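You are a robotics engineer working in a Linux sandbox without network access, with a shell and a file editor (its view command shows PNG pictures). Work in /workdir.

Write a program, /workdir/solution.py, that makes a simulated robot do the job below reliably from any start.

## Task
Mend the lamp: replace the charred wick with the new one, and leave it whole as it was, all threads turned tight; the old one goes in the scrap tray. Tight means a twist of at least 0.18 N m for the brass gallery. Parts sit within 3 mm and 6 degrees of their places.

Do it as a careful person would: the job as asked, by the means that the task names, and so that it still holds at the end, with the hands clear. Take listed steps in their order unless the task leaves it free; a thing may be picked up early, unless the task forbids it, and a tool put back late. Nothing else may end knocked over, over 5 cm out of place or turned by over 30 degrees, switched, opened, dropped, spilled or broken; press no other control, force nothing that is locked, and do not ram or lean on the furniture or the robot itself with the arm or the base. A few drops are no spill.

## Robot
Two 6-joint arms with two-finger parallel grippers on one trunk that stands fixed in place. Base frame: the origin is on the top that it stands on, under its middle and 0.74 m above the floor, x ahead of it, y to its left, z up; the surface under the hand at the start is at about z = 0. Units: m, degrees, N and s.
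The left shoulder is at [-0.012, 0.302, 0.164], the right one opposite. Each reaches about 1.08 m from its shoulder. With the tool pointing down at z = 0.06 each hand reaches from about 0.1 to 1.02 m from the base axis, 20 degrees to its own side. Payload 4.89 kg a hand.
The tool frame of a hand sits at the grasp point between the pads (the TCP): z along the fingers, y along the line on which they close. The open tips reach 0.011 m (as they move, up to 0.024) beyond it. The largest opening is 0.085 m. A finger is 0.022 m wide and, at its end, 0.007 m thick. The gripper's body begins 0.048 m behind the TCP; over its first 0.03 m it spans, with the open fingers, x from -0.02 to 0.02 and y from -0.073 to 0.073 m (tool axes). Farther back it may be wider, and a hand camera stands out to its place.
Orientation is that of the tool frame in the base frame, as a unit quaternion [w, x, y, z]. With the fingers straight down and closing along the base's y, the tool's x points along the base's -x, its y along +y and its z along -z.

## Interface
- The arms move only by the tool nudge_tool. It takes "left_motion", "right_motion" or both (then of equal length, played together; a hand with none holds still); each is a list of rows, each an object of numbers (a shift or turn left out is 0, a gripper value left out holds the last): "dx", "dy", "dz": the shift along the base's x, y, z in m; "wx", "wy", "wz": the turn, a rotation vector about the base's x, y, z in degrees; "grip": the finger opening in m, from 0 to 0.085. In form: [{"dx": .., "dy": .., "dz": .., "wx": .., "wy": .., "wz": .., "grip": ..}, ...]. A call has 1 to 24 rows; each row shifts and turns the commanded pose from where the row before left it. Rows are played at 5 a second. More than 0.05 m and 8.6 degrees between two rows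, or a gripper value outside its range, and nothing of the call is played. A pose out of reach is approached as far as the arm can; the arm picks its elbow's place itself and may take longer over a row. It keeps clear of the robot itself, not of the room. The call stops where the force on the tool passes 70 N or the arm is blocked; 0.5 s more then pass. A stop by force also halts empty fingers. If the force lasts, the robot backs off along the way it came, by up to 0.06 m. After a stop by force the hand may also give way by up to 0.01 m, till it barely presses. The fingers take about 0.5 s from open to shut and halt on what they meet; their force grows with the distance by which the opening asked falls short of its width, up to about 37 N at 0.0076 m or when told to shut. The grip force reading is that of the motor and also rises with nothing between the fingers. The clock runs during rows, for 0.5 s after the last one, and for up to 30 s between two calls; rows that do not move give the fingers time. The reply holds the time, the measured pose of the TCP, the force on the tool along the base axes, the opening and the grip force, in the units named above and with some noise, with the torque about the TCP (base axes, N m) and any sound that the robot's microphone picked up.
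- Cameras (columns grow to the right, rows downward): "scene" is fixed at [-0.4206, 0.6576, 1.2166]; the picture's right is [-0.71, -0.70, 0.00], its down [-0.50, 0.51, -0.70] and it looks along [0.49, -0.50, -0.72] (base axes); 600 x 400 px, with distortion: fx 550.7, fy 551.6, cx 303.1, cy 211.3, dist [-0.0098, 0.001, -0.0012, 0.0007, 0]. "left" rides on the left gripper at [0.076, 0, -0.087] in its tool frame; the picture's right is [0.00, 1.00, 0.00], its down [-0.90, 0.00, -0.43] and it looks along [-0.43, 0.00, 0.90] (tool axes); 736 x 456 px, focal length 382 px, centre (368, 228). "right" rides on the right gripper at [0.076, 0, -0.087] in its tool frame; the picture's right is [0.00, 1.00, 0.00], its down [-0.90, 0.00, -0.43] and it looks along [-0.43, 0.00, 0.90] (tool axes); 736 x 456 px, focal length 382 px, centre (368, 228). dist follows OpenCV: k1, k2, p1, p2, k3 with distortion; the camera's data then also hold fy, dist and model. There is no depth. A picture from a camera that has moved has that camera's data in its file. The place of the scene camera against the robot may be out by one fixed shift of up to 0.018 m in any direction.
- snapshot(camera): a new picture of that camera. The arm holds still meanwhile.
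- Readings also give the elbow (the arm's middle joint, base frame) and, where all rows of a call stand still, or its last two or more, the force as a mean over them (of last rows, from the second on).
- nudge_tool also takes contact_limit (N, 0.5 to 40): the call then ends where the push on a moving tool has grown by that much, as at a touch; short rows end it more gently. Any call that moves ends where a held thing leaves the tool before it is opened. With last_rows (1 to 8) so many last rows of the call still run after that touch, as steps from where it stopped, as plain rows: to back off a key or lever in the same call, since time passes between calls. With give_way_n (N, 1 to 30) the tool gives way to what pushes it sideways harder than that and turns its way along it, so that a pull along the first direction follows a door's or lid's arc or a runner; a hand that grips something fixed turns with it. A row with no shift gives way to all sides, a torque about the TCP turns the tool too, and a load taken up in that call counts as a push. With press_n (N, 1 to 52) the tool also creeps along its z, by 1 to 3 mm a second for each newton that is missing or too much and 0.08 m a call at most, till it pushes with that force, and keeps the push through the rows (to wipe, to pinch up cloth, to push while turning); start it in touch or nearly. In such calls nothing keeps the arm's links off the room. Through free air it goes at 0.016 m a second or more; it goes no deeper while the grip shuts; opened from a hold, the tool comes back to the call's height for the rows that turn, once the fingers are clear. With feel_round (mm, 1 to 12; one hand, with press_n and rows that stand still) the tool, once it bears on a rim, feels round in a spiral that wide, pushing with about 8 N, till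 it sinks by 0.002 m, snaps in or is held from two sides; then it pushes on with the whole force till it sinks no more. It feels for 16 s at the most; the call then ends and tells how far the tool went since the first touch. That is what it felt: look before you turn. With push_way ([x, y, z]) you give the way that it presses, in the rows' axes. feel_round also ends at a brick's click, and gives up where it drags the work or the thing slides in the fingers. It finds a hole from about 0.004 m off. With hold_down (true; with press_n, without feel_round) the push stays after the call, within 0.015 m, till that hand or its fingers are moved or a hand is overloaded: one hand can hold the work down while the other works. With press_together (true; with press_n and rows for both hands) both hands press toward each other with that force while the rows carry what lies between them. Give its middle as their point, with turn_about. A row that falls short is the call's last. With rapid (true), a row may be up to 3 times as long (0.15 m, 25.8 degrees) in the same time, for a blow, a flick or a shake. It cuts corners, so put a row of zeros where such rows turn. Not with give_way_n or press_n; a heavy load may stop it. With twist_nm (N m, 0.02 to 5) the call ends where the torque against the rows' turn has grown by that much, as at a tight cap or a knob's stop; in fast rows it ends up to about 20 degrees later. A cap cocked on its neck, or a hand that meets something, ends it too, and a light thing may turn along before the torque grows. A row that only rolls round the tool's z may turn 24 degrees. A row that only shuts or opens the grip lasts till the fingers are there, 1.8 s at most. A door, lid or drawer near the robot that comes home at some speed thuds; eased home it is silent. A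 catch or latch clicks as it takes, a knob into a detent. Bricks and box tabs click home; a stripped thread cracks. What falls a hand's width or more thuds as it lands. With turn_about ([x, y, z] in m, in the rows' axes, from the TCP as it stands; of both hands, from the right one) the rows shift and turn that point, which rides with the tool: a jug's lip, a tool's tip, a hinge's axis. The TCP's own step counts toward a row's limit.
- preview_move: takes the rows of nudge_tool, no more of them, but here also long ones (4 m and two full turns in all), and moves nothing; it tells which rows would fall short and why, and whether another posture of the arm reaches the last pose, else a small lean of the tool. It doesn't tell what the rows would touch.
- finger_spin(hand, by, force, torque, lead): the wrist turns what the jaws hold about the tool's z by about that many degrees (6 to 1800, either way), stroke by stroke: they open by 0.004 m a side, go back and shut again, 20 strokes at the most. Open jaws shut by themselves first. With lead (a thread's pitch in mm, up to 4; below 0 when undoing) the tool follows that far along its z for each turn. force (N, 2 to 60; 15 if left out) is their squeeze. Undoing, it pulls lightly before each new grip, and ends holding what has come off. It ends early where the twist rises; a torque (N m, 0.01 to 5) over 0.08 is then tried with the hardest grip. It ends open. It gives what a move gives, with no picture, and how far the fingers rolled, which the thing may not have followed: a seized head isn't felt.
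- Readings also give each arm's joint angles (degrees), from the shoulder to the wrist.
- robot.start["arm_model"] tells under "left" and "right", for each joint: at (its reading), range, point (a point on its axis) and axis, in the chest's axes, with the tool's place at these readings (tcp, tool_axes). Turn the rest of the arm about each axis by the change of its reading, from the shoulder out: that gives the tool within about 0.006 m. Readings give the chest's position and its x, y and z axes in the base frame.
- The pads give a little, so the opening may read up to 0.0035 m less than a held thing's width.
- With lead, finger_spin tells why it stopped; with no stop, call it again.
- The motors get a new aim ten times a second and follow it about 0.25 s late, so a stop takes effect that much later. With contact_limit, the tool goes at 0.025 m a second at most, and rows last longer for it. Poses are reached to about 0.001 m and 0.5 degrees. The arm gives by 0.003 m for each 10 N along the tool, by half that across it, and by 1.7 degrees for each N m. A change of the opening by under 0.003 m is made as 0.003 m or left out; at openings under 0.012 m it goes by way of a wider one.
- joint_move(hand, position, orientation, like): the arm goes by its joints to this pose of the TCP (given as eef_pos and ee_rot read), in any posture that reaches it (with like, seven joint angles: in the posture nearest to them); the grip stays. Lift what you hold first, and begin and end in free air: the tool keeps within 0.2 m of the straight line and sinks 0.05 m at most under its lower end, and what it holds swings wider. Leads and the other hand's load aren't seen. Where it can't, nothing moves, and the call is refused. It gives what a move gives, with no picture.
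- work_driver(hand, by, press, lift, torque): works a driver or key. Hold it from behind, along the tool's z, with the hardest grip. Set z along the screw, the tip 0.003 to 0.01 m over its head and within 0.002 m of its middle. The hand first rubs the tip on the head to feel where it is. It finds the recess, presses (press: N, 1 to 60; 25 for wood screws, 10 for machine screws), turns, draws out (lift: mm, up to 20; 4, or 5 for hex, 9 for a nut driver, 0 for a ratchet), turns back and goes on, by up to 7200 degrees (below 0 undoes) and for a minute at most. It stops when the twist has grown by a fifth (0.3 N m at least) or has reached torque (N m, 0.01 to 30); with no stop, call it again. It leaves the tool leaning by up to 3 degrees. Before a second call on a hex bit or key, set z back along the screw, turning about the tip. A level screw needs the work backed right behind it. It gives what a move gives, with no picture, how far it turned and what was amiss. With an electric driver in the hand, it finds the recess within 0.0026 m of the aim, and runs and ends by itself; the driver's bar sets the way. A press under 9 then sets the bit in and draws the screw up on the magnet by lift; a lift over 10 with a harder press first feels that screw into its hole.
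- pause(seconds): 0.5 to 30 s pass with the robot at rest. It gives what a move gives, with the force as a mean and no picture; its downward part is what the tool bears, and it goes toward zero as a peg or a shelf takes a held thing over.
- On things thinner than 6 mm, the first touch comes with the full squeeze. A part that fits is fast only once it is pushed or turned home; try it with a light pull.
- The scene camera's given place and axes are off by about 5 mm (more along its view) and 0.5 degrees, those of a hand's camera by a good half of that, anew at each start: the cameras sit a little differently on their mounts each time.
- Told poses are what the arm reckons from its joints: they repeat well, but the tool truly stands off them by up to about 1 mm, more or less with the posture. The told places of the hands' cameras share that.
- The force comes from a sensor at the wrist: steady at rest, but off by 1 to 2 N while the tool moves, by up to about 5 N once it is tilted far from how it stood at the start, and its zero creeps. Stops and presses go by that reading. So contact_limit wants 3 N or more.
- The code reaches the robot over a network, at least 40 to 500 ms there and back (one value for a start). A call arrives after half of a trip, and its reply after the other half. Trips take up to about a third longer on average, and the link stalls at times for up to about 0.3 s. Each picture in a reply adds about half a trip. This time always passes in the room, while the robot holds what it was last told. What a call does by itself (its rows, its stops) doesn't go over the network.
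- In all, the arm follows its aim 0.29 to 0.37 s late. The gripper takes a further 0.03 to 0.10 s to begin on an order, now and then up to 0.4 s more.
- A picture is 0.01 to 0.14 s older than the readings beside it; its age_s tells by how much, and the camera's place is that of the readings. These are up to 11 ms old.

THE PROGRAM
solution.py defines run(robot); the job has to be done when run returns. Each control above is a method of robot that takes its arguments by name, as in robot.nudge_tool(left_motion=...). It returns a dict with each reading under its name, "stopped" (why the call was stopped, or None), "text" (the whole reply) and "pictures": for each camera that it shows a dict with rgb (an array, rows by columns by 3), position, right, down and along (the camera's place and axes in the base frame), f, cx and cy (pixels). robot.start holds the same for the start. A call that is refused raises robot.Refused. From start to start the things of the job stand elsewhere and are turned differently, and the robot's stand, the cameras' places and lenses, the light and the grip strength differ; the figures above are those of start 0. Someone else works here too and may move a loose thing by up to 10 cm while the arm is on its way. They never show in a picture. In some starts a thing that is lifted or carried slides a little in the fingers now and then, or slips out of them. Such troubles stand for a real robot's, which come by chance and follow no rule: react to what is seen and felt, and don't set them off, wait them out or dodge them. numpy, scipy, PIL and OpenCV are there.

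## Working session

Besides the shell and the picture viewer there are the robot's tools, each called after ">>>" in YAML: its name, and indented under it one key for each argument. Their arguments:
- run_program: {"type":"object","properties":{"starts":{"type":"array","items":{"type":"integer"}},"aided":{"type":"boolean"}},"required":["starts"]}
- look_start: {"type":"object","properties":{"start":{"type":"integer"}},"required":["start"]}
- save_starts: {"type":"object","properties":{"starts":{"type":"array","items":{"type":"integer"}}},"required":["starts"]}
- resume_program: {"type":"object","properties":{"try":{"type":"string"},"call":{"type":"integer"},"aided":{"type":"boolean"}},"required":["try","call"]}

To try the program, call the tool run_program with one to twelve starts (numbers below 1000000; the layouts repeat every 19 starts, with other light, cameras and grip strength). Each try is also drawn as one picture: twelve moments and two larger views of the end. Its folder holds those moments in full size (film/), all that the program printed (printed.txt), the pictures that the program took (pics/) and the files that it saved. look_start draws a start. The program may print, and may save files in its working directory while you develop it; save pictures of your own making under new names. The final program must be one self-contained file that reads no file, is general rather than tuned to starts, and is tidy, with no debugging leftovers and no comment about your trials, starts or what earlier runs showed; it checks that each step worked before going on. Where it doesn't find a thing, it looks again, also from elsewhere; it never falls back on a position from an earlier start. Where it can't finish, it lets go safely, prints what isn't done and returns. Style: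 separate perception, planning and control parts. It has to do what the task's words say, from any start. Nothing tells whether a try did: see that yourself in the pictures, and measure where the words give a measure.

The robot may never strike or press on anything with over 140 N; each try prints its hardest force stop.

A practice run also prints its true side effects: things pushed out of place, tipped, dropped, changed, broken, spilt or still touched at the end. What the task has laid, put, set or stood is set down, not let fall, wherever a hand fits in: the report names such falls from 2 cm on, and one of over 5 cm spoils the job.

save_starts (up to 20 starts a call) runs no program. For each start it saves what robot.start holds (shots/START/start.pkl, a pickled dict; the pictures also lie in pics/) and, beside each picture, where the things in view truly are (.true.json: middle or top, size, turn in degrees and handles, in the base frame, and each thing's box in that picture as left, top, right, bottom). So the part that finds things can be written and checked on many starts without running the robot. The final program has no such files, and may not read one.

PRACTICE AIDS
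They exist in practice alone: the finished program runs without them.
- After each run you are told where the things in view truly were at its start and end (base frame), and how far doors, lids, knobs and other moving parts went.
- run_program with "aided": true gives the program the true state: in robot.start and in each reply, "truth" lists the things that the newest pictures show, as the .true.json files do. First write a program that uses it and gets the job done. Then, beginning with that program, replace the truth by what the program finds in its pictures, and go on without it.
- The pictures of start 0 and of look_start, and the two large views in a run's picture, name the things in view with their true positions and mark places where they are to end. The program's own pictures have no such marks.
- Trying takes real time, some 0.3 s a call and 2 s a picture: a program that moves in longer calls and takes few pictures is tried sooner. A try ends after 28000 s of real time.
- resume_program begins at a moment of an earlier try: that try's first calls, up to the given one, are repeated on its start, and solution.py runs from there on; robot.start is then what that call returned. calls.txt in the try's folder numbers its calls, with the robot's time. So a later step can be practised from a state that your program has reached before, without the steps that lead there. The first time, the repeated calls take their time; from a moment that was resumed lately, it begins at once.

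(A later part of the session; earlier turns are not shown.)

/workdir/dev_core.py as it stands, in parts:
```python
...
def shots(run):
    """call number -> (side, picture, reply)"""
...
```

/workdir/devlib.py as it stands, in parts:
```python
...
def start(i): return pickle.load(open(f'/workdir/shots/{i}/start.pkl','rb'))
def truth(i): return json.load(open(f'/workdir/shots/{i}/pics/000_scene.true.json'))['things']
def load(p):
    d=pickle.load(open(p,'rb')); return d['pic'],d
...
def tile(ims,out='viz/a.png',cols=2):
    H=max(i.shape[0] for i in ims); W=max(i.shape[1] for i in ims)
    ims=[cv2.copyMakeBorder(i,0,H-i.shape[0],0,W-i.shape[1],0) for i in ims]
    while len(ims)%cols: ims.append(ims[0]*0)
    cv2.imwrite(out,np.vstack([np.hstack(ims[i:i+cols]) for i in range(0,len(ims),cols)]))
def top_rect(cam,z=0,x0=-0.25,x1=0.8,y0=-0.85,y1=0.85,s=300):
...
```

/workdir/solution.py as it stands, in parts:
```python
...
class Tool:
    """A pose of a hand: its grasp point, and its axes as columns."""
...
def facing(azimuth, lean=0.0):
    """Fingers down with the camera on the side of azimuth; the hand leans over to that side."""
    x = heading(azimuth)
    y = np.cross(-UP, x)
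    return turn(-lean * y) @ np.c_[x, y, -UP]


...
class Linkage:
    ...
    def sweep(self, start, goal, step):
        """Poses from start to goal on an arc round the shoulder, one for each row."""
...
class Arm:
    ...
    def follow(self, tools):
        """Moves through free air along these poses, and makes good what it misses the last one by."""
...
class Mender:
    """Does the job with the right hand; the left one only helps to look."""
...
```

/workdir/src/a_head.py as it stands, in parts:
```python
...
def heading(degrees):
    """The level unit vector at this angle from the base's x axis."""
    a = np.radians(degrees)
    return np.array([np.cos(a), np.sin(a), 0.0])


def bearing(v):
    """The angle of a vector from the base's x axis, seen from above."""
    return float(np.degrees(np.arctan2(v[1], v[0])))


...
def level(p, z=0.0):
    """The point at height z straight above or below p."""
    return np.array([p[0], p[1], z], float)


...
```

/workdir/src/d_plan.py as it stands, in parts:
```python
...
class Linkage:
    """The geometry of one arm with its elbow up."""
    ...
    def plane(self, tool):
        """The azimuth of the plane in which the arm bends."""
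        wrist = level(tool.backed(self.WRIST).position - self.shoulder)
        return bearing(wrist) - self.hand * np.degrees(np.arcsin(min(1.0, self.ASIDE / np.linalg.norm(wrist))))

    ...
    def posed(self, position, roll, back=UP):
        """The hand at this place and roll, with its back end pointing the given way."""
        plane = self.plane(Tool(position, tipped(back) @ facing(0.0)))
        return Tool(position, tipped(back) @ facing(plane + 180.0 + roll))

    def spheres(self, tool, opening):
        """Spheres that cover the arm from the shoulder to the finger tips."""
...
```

View /workdir/start0/pics/000_scene.png

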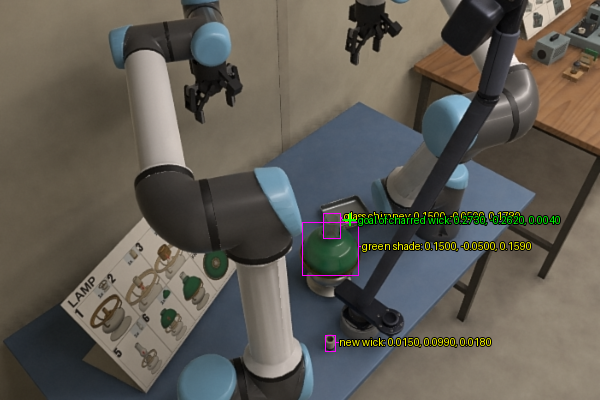

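```bash
cd /workdir; ls shots; python - <<'E'
from devlib import *
import os
t=truth(0); print([x['name'] for x in t]); print(t[0])
for i in range(19):
    if not os.path.exists(f'shots/{i}'): continue
    print(i,[(x['name'][:9],[round(v,3) for v in (x.get('centre') or x.get('middle') or x.get('top') or x.get('at') or [0,0])[:2]],x.get('yaw')) for x in truth(i) if 'chimney' not in x['name']])
E
grep -h 'tray True' runs/021*/printed.txt | cut -c1-100 | uniq | head -30
```

```text
0
1
10
11
12
13
14
15
16
17
18
2
3
4
5
6
7
8
9
['new wick', 'glass chimney', 'green shade', 'scrap tray']
{'name': 'new wick', 'centre': [0.015, 0.099, 0.018], 'size': [0.024, 0.024, 0.036], 'yaw': -57.0, 'tilt': 0, 'foot_top_z': [0.0, 0.036], 'box': [325, 335, 335, 351]}
0 [('new wick', [0.015, 0.099], -57.0), ('green sha', [0.15, -0.05], -90.0), ('scrap tra', [0.273, -0.262], -114.0)]
1 [('new wick', [0.269, 0.144], 140.0), ('green sha', [0.15, 0.0], -90.0), ('scrap tra', [0.264, -0.187], -120.0), ('leaflet', [0.444, 0.34], -96.0)]
2 [('new wick', [0.224, 0.214], 58.0), ('green sha', [0.15, 0.1], -90.0), ('scrap tra', [0.278, -0.103], -94.0), ('leaflet', [0.406, 0.441], -89.0), ('oil lamp ', [0.15, 0.1], -90.0), ('scrap tra', [0.278, -0.103], -94.0)]
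3 [('new wick', [0.203, 0.273], 72.0), ('green sha', [0.15, 0.1], -90.0), ('brass gal', [0.15, 0.1], -90.0), ('scrap tra', [0.09, -0.191], -80.0), ('leaflet', [0.411, 0.447], -93.0)]
4 [('new wick', [0.171, 0.035], 132.0), ('green sha', [0.15, -0.1], -90.0), ('brass gal', [0.15, -0.1], -90.0), ('scrap tra', [0.255, -0.281], -89.0), ('leaflet', [0.469, 0.125], -98.0)]
5 [('new wick', [0.196, 0.252], 129.0), ('perforate', [0.15, 0.0], -90.0), ('green sha', [0.15, 0.0], -90.0), ('brass gal', [0.15, 0.0], -90.0), ('scrap tra', [0.272, -0.298], -127.0), ('leaflet', [0.416, 0.206], -93.0)]
6 [('new wick', [0.153, 0.235], 46.0), ('green sha', [0.15, 0.1], -90.0), ('brass gal', [0.15, 0.1], -90.0), ('scrap tra', [0.144, -0.212], -62.0), ('leaflet', [0.439, 0.424], -93.0), ('oil lamp ', [0.15, 0.1], -90.0)]
7 [('new wick', [0.153, 0.267], 34.0), ('perforate', [0.15, 0.0], -90.0), ('green sha', [0.15, 0.0], -90.0), ('brass gal', [0.15, 0.0], -90.0), ('scrap tra', [0.266, -0.283], -114.0), ('leaflet', [0.412, 0.207], -86.0)]
8 [('new wick', [0.011, 0.145], -67.0), ('green sha', [0.15, 0.1], -90.0), ('scrap tra', [0.347, -0.128], -124.0), ('leaflet', [0.425, 0.288], -74.0), ('scrap tra', [0.347, -0.128], -124.0), ('oil lamp ', [0.15, 0.1], -90.0)]
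9 [('new wick', [0.195, 0.208], 125.0), ('green sha', [0.15, 0.0], -90.0), ('scrap tra', [0.116, -0.18], -89.0), ('leaflet', [0.373, 0.333], -104.0)]
10 [('new wick', [0.333, 0.124], 114.0), ('green sha', [0.15, 0.0], -90.0), ('brass gal', [0.15, 0.0], -90.0), ('scrap tra', [0.261, -0.172], -106.0), ('leaflet', [0.47, 0.313], -88.0)]
11 [('new wick', [0.243, 0.173], 95.0), ('green sha', [0.15, 0.0], -90.0), ('scrap tra', [0.087, -0.211], -125.0), ('leaflet', [0.457, 0.213], -102.0)]
12 [('new wick', [0.142, 0.112], 68.0), ('green sha', [0.15, 0.0], -90.0), ('scrap tra', [0.083, -0.22], -110.0)]
13 [('new wick', [0.277, 0.13], 179.0), ('green sha', [0.15, -0.05], -90.0), ('scrap tra', [0.302, -0.237], -78.0), ('leaflet', [0.435, 0.148], -93.0), ('scrap tra', [0.302, -0.237], -78.0)]
14 [('new wick', [0.001, 0.195], -7.0), ('green sha', [0.15, 0.1], -90.0), ('brass gal', [0.15, 0.1], -90.0), ('scrap tra', [0.084, -0.196], -121.0), ('leaflet', [0.448, 0.265], -104.0), ('oil lamp ', [0.15, 0.1], -90.0)]
15 [('new wick', [0.171, 0.179], -125.0), ('green sha', [0.15, 0.05], -90.0), ('scrap tra', [0.148, -0.177], -95.0), ('leaflet', [0.482, 0.333], -89.0)]
16 [('new wick', [0.303, -0.018], -85.0), ('green sha', [0.15, 0.05], -90.0), ('scrap tra', [0.201, -0.174], -107.0), ('leaflet', [0.357, 0.436], -91.0)]
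17 [('green sha', [0.15, 0.1], -90.0), ('scrap tra', [0.085, -0.183], -84.0), ('leaflet', [0.397, 0.399], -81.0), ('oil lamp ', [0.15, 0.1], -90.0)]
18 [('new wick', [0.14, 0.224], 83.0), ('green sha', [0.15, 0.1], -90.0), ('scrap tra', [0.242, -0.18], -121.0), ('leaflet', [0.423, 0.358], -93.0), ('oil lamp ', [0.15, 0.1], -90.0), ('scrap tra', [0.242, -0.18], -121.0)]
  tray True Rectangle(middle=array([ 0.28, -0.26,  0.  ]), yaw=68, size=(0.13, 0.1))
  tray True Rectangle(middle=array([ 0.28, -0.26,  0.  ]), yaw=64, size=(0.13, 0.1))
  tray True Rectangle(middle=array([ 0.27, -0.3 ,  0.  ]), yaw=52, size=(0.13, 0.1))
  tray True Rectangle(middle=array([ 0.35, -0.13,  0.  ]), yaw=56, size=(0.13, 0.1))
  tray True Rectangle(middle=array([ 0.26, -0.17,  0.  ]), yaw=72, size=(0.13, 0.1))
  tray True Rectangle(middle=array([ 0.26, -0.17,  0.  ]), yaw=76, size=(0.13, 0.1))
  tray True Rectangle(middle=array([ 0.08, -0.22,  0.  ]), yaw=68, size=(0.13, 0.1))
  tray True Rectangle(middle=array([ 0.09, -0.22,  0.  ]), yaw=72, size=(0.13, 0.1))
  tray True Rectangle(middle=array([ 0.09, -0.22,  0.  ]), yaw=68, size=(0.13, 0.1))
  tray True Rectangle(middle=array([ 0.09, -0.22,  0.  ]), yaw=72, size=(0.13, 0.1))
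  tray True Rectangle(middle=array([ 0.09, -0.19,  0.  ]), yaw=60, size=(0.13, 0.1))
  tray True Rectangle(middle=array([ 0.15, -0.17,  0.  ]), yaw=84, size=(0.13, 0.1))
  tray True Rectangle(middle=array([ 0.21, -0.17,  0.  ]), yaw=72, size=(0.13, 0.1))
  tray True Rectangle(middle=array([ 0.2 , -0.17,  0.  ]), yaw=72, size=(0.13, 0.1))
  tray True Rectangle(middle=array([ 0.09, -0.18,  0.  ]), yaw=92, size=(0.13, 0.1))
  tray True Rectangle(middle=array([ 0.24, -0.18,  0.  ]), yaw=60, size=(0.13, 0.1))
  tray True Rectangle(middle=array([ 0.26, -0.18,  0.  ]), yaw=60, size=(0.13, 0.1))
  tray True Rectangle(middle=array([ 0.27, -0.18,  0.  ]), yaw=60, size=(0.13, 0.1))
  tray True Rectangle(middle=array([ 0.28, -0.11,  0.  ]), yaw=88, size=(0.13, 0.1))
```

```bash
cd /workdir; python - <<'E'
from dev_core import *
import glob
# distribution of the miss at the end of each call
for run in ['runs/021_start57','runs/021_start72','runs/021_start73','runs/021_start77']:
    s,log=pickle.load(open(run+'/log.pkl','rb')); last=s; out=[]
    for i,(n,kw,r) in enumerate(log):
        if n=='nudge_tool' and 'right_motion' in kw and not r['stopped'] and 'press_n' not in kw:
            m=kw['right_motion']; d=np.array([sum(x.get(a,0) for x in m) for a in('dx','dy','dz')])
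            out.append((round(1000*np.linalg.norm(np.array(last['right_eef_pos'])+d-r['right_eef_pos']),1),i+1,len(m)))
        if 'right_eef_pos' in r: last=r
    print(run,sorted(out)[::-1][:8])
keys=set()
for run in glob.glob('runs/021*'):
    s,log=pickle.load(open(run+'/log.pkl','rb'))
    for n,kw,r in log:
        if n=='nudge_tool':
            keys|={(k,str(r[k])[:150]) for k in r if 'reach' in k or 'short' in k}
            if r['stopped']: keys.add(('stopped',''.join(c for c in r['stopped'] if not c.isdigit())[:200]))
for k in sorted(keys): print(k)
E
grep -h '^EVENT ' runs/02[01]*/printed.txt | cut -c1-200
```

```text
runs/021_start57 [(np.float64(3.2), 249, 7), (np.float64(3.2), 224, 17), (np.float64(3.1), 219, 17), (np.float64(3.0), 229, 7), (np.float64(2.8), 114, 9), (np.float64(2.7), 214, 17), (np.float64(2.7), 110, 17), (np.float64(2.6), 100, 17)]
runs/021_start72 [(np.float64(6.6), 276, 7), (np.float64(2.8), 105, 17), (np.float64(2.7), 246, 17), (np.float64(2.7), 241, 17), (np.float64(2.6), 110, 17), (np.float64(2.3), 256, 7), (np.float64(2.3), 251, 17), (np.float64(2.3), 100, 17)]
runs/021_start73 [(np.float64(3.7), 258, 7), (np.float64(3.3), 238, 7), (np.float64(3.2), 100, 17), (np.float64(2.8), 110, 17), (np.float64(2.6), 228, 17), (np.float64(2.6), 209, 9), (np.float64(2.5), 233, 17), (np.float64(2.5), 223, 17)]
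runs/021_start77 [(np.float64(6.3), 231, 7), (np.float64(3.1), 211, 7), (np.float64(2.9), 206, 17), (np.float64(2.9), 196, 17), (np.float64(2.5), 201, 17), (np.float64(2.0), 113, 17), (np.float64(2.0), 103, 17), (np.float64(1.9), 108, 17)]
('right hand out of reach, approached as far as the arm can', 'row 1 (row 1: the arm would meet the other arm; short by 0.005 m and 0.0 degrees)')
('right hand out of reach, approached as far as the arm can', 'row 11 (row 11: the arm would meet the other arm; short by 0.004 m and 0.0 degrees)')
('right hand out of reach, approached as far as the arm can', 'row 11 (row 11: the arm would meet the other arm; short by 0.005 m and 0.0 degrees)')
('right hand out of reach, approached as far as the arm can', 'row 4 (row 4: joint 3 at its end (1 is at the shoulder); short by 0.004 m and 0.0 degrees)')
('right hand out of reach, approached as far as the arm can', 'row 9 (row 9: the arm would meet the other arm; short by 0.004 m and 0.0 degrees)')
('right hand out of reach, approached as far as the arm can', 'row 9 (row 9: the arm would meet the other arm; short by 0.005 m and 0.0 degrees)')
('stopped', "stopped in row  (right hand): the force on the tool changed by as much as was asked; the commanded pose now lies on the row's line, as far along as the tool got")
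EVENT #118 t=254 SLIDE brass gallery [ 0.31  0.06 15.6 ] -> [ 0.34 -0.14 18.6 ] tilt 0 at [ 0.43 -0.36  0.14]
EVENT #243 t=449 MOVE perforated thimble [0.249, 0.166, 0.015] -> [0.206, 0.092, 0.016] tilt 63 yaw -89.0->-68.0 tcp [0.25 0.17 0.09]
EVENT #244 t=452 MOVE perforated thimble [0.206, 0.092, 0.016] -> [0.198, 0.078, 0.012] tilt 106 yaw -68.0->-4.0 tcp [0.25 0.17 0.04]
EVENT #47 t=88 SLIDE green shade [-0.02  0.69 50.  ] -> [ 0.92  0.21 52.6 ] tilt 0 at [ 0.36 -0.07  0.11]
EVENT #185 t=375 SLIDE new wick [ 8.05 -0.41 24.94] -> [ 6.29  0.44 24.15] tilt 65 at [0.29 0.15 0.2 ]
EVENT #186 t=380 SLIDE new wick [ 6.29  0.44 24.15] -> [ 7.67 -0.2  23.71] tilt 0 at [0.33 0.11 0.14]
EVENT #63 t=136 SLIDE glass chimney [ 1.61  0.6  71.3 ] -> [-12.27   0.13  69.9 ] tilt 16 at [ 0.4  -0.12  0.21]
EVENT #65 t=139 SLIDE glass chimney [-12.27   0.13  69.9 ] -> [-12.6   -0.09  69.9 ] tilt 0 at [ 0.4  -0.12  0.16]
EVENT #193 t=401 SLIDE brass gallery [ 1.35  0.29 15.4 ] -> [ 1.44  0.5  19.6 ] tilt 0 at [0.15 0.05 0.13]
EVENT #255 t=538 SLIDE brass gallery [-2.34  1.01 15.59] -> [-1.32  0.14 14.09] tilt 0 at [0.15 0.05 0.12]
EVENT #300 t=620 SLIDE glass chimney [ 2.31 -0.4  47.1 ] -> [ 1.51 -0.38 50.4 ] tilt 0 at [0.15 0.05 0.28]
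EVENT #326 t=666 SLIDE green shade [ 1.38 -0.08 48.71] -> [ 1.69 -0.01 51.6 ] tilt 0 at [0.15 0.05 0.36]
```

```bash
cd /workdir; cp -r src src_bak_021; cat src/[a-f]_*.py > solution.py; cat >> solution.py <<'E'

def run(robot):
    m=Mender(robot); a=m.mover.other
    a.follow(a.linkage.sweep(a.aim,Tool(np.array([0.33,0.42,0.6]),facing(90)),0.045))
    for az in (-60,-20,20):
        a.follow(a.linkage.sweep(a.aim,Tool(np.array([0.25,0.52,0.65]),facing(az,50)),0.045))
        robot.snapshot(camera='left')
E
python - <<'E'
from dev_core import *
ims=[cv2.resize(cv2.imread(f'shots/{i}/pics/000_scene.png'),None,fx=.5,fy=.5,interpolation=cv2.INTER_AREA) for i in range(19)]
tile(ims,'viz/a.png',5)
E
```

```text
(no output)
```

View /workdir/viz/a.png

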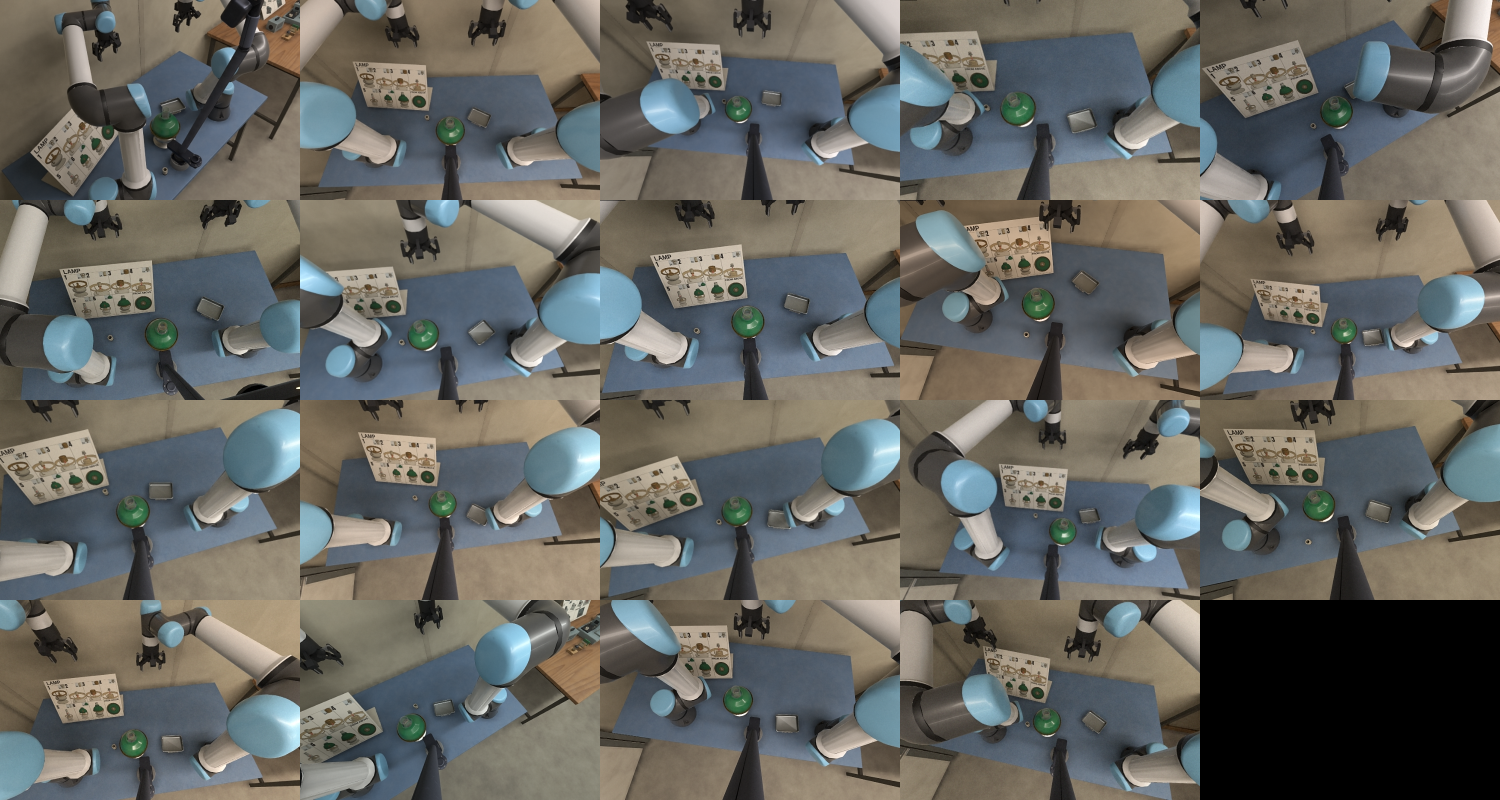

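```bash
cd /workdir; sed -i 's/for az in (-60,-20,20):/for az in (-90,-45,-10):/; s/np.array(\[0.25,0.52,0.65\])/np.array([0.28,0.55,0.65])/' solution.py; tail -8 solution.py
```

```text
        print("The lamp is mended, and the charred wick is in the scrap tray.")

def run(robot):
    m=Mender(robot); a=m.mover.other
    a.follow(a.linkage.sweep(a.aim,Tool(np.array([0.33,0.42,0.6]),facing(90)),0.045))
    for az in (-90,-45,-10):
        a.follow(a.linkage.sweep(a.aim,Tool(np.array([0.28,0.55,0.65]),facing(az,50)),0.045))
        robot.snapshot(camera='left')
```

>>> run_program:
  starts: [65,71]
  aided: true

```text
start 65: the program ran to its end; ended at 16 s after 8 calls; force stops 0; side effects: none; picture: runs/022_start65/film.png
truly, at the start (base frame, m): new wick middle [0.011, 0.145, 0.018], turned -67.0 degrees; glass chimney middle [0.15, 0.1, 0.178], turned -90.0 degrees; green shade middle [0.15, 0.1, 0.159], turned -90.0 degrees; brass gallery middle [0.15, 0.1, 0.107], turned -90.0 degrees; scrap tray top [0.347, -0.128, 0.004], turned -124.0 degrees; leaflet middle [0.425, 0.288, 0.133], turned -74.0 degrees; scrap tray middle [0.347, -0.128, 0.013], turned -124.0 degrees
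truly, at the end (base frame, m): new wick middle [0.011, 0.145, 0.018], turned -67.0 degrees; glass chimney middle [0.15, 0.1, 0.178], turned -90.0 degrees; green shade middle [0.15, 0.1, 0.159], turned -90.0 degrees; brass gallery middle [0.15, 0.1, 0.107], turned -90.0 degrees; scrap tray top [0.347, -0.128, 0.004], turned -124.0 degrees; leaflet middle [0.425, 0.288, 0.133], turned -74.0 degrees; scrap tray middle [0.347, -0.128, 0.013], turned -124.0 degrees

start 71: the program ran to its end; ended at 15 s after 8 calls; force stops 0; side effects: none; picture: runs/022_start71/film.png
truly, at the start (base frame, m): new wick middle [0.001, 0.195, 0.018], turned -7.0 degrees; glass chimney middle [0.15, 0.1, 0.178], turned -90.0 degrees; green shade middle [0.15, 0.1, 0.159], turned -90.0 degrees; scrap tray top [0.084, -0.196, 0.004], turned -121.0 degrees; leaflet middle [0.448, 0.265, 0.133], turned -104.0 degrees; oil lamp font middle [0.15, 0.1, 0.065], turned -90.0 degrees
truly, at the end (base frame, m): new wick middle [0.001, 0.195, 0.018], turned -7.0 degrees; glass chimney middle [0.15, 0.1, 0.178], turned -90.0 degrees; green shade middle [0.15, 0.1, 0.159], turned -90.0 degrees; brass gallery middle [0.15, 0.1, 0.107], turned -90.0 degrees; scrap tray top [0.084, -0.196, 0.004], turned -121.0 degrees; leaflet middle [0.448, 0.265, 0.133], turned -104.0 degrees; oil lamp font middle [0.15, 0.1, 0.065], turned -90.0 degrees
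```

```bash
cd /workdir; python - <<'E'
from dev_core import *
ims=[]
for run in ('runs/022_start65','runs/022_start71'):
    for i,(s,p,r) in shots(run).items():
        print(i,np.array(p['position']),np.array(p['along'])); ims.append(cv2.resize(p['rgb'][:,:,::-1],None,fx=.7,fy=.7,interpolation=cv2.INTER_AREA))
tile(ims,'viz/a.png',3)
E
```

```text
Traceback (most recent call last):
  File "<stdin>", line 4, in <module>
  File "/workdir/dev_core.py", line 16, in shots
    start,log=pickle.load(open(run+'/log.pkl','rb'))[:2]
                          ~~~~^^^^^^^^^^^^^^^^^^^^^
FileNotFoundError: [Errno 2] No such file or directory: 'runs/022_start65/log.pkl'
```

View /workdir/viz/a.png

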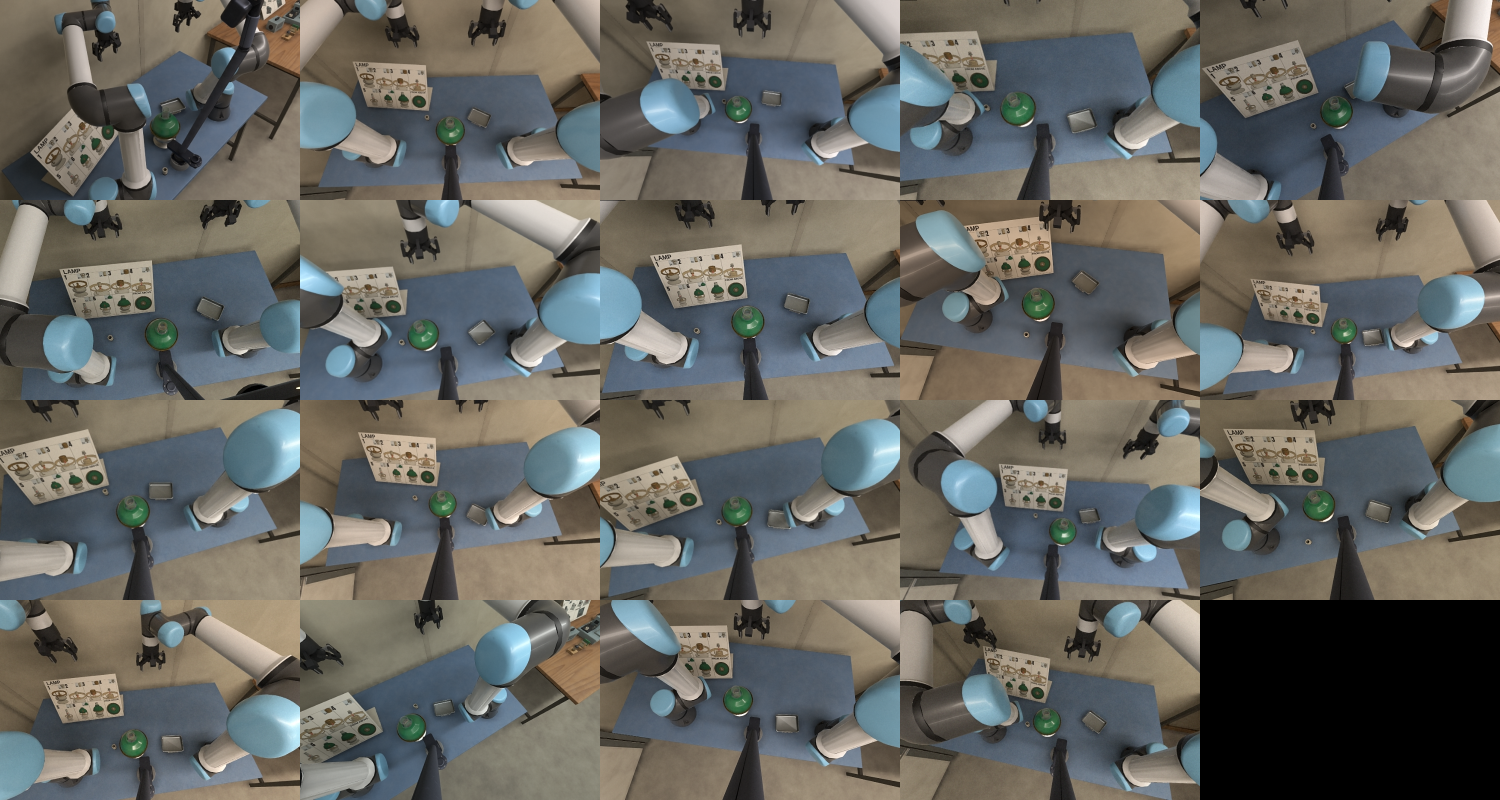

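```bash
cd /workdir; ls runs/022_start65/pics; python - <<'E'
from dev_core import *
ims=[]
for run in ('runs/022_start65','runs/022_start71'):
    for f in sorted(glob.glob(run+'/pics/*left.png'))[-3:]:
        ims.append(cv2.resize(cv2.imread(f),None,fx=.65,fy=.65,interpolation=cv2.INTER_AREA))
tile(ims,'viz/b.png',3)
E
```

```text
000_left.json
000_left.png
000_right.json
000_right.png
000_scene.json
000_scene.png
005_left.json
005_left.png
007_left.json
007_left.png
010_left.json
010_left.png
```

View /workdir/viz/b.png

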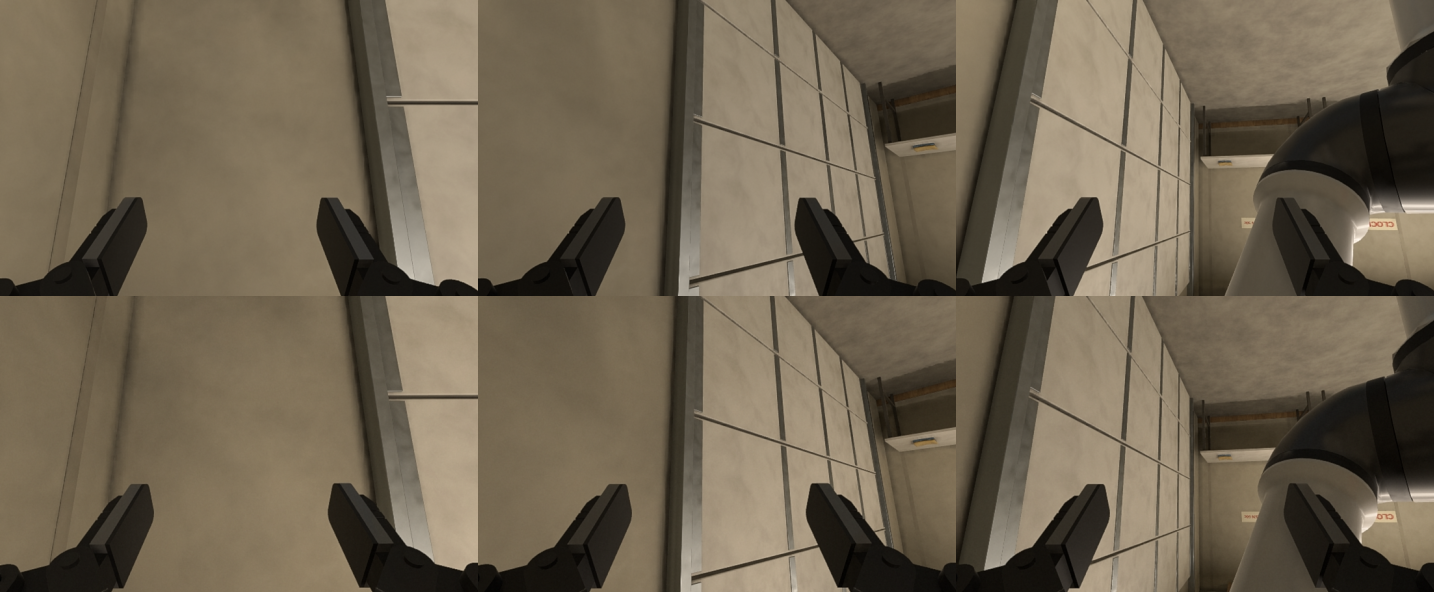

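```bash
cd /workdir; python - <<'E'
import json,numpy as np
for f,pts in (('007',[((800-478)/.65,12/.65),((860-478)/.65,78/.65)]),('010',[((1140-956)/.65,10/.65),((1192-956)/.65,100/.65)])):
    c=json.load(open(f'runs/022_start65/pics/{f}_left.json'))
    for u,v in pts:
        ray=np.array(c['right'])*(u-c['cx'])/c['f']+np.array(c['down'])*(v-c['cy'])/c['f']+np.array(c['along'])
        print(np.array(c['position'])+ray*(-0.74-c['position'][2])/ray[2])
E
python - <<'E'
from dev_core import *
s=start(65%19); L=Linkage(s,'left')
for r,z in ((0.36,0.62),(0.38,0.66),(0.42,0.68)):
  for b in (135,145):
    t=L.posed(level(L.shoulder,z)+r*heading(b),-60.)
    sp=L.spheres(t,0.085); print(r,z,b,'tcp',t.position,'plane %.0f'%L.plane(t),'az %.0f'%bearing(t.rotation[:,0]),'col',sp[0,:3],sp[7,:3],'elbow',sp[8,:3],'maxy %.2f'%(sp[:,1]+sp[:,3]).max())
E
```

```text
[-1.11238034  1.09793203 -0.74      ]
[-2.42370939  1.07933312 -0.74      ]
[-0.97201006  1.16703293 -0.74      ]
[-2.4648886   1.07694113 -0.74      ]
0.36 0.62 135 tcp [-0.19  0.67  0.62] plane 157 az -83 col [0.11 0.55 0.16] [0.16 0.53 0.59] elbow [0.1  0.4  0.59] maxy 0.73
0.36 0.62 145 tcp [-0.23  0.63  0.62] plane 167 az -73 col [0.09 0.55 0.16] [0.14 0.54 0.59] elbow [0.1  0.41 0.59] maxy 0.68
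0.38 0.66 135 tcp [-0.21  0.69  0.66] plane 156 az -84 col [0.12 0.55 0.16] [0.1  0.55 0.59] elbow [0.04 0.43 0.59] maxy 0.74
0.38 0.66 145 tcp [-0.25  0.64  0.66] plane 166 az -74 col [0.09 0.55 0.16] [0.07 0.56 0.59] elbow [0.04 0.42 0.59] maxy 0.69
0.42 0.68 135 tcp [-0.24  0.72  0.68] plane 154 az -86 col [0.12 0.54 0.16] [0.01 0.6  0.57] elbow [-0.05  0.48  0.57] maxy 0.77
0.42 0.68 145 tcp [-0.28  0.66  0.68] plane 164 az -76 col [0.1  0.55 0.16] [-0.02  0.59  0.57] elbow [-0.06  0.46  0.57] maxy 0.72
```

```bash
cd /workdir; python - <<'E'
from dev_core import *
for i in range(19):
    c=start(i)['pictures']['scene']
    im=top_rect(c,0,-0.45,0.8,-1.0,1.1,200); im=im.astype(float)
    blue=(np.log(im[...,0]+4)-np.log(im[...,2]+4)>0.15)
    rows=np.flatnonzero(blue.sum(1)>25); cols=np.flatnonzero(blue.sum(0)>15)
    ly=[t['centre'][1] for t in truth(i) if 'shade' in t['name']][0]
    print(i,'lamp y',ly,'x %.2f..%.2f'%(0.8-rows[-1]/200,0.8-rows[0]/200),'y %.2f..%.2f'%(1.1-cols[-1]/200,1.1-cols[0]/200))
E
```

```text
0 lamp y -0.05 x -0.08..0.65 y -1.00..0.66
1 lamp y 0.0 x -0.08..0.63 y -1.00..1.10
2 lamp y 0.1 x -0.09..0.62 y -1.00..0.83
3 lamp y 0.1 x -0.11..0.60 y -0.93..0.83
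4 lamp y -0.1 x -0.09..0.62 y -0.79..0.62
5 lamp y 0.0 x -0.11..0.60 y -0.79..0.70
6 lamp y 0.1 x -0.09..0.80 y -1.00..0.98
7 lamp y 0.0 x -0.10..0.61 y -0.94..0.89
8 lamp y 0.1 x -0.08..0.76 y -0.76..1.05
9 lamp y 0.0 x -0.09..0.60 y -1.00..0.98
10 lamp y 0.0 x -0.09..0.63 y -1.00..0.71
11 lamp y 0.0 x -0.09..0.65 y -1.00..0.94
12 lamp y 0.0 x -0.09..0.64 y -1.00..0.80
13 lamp y -0.05 x -0.09..0.80 y -1.00..0.99
14 lamp y 0.1 x -0.09..0.62 y -1.00..0.81
15 lamp y 0.05 x -0.09..0.60 y -1.00..0.92
16 lamp y 0.05 x -0.09..0.67 y -1.00..0.58
17 lamp y 0.1 x -0.09..0.80 y -0.88..1.10
18 lamp y 0.1 x -0.08..0.63 y -0.81..0.78
```

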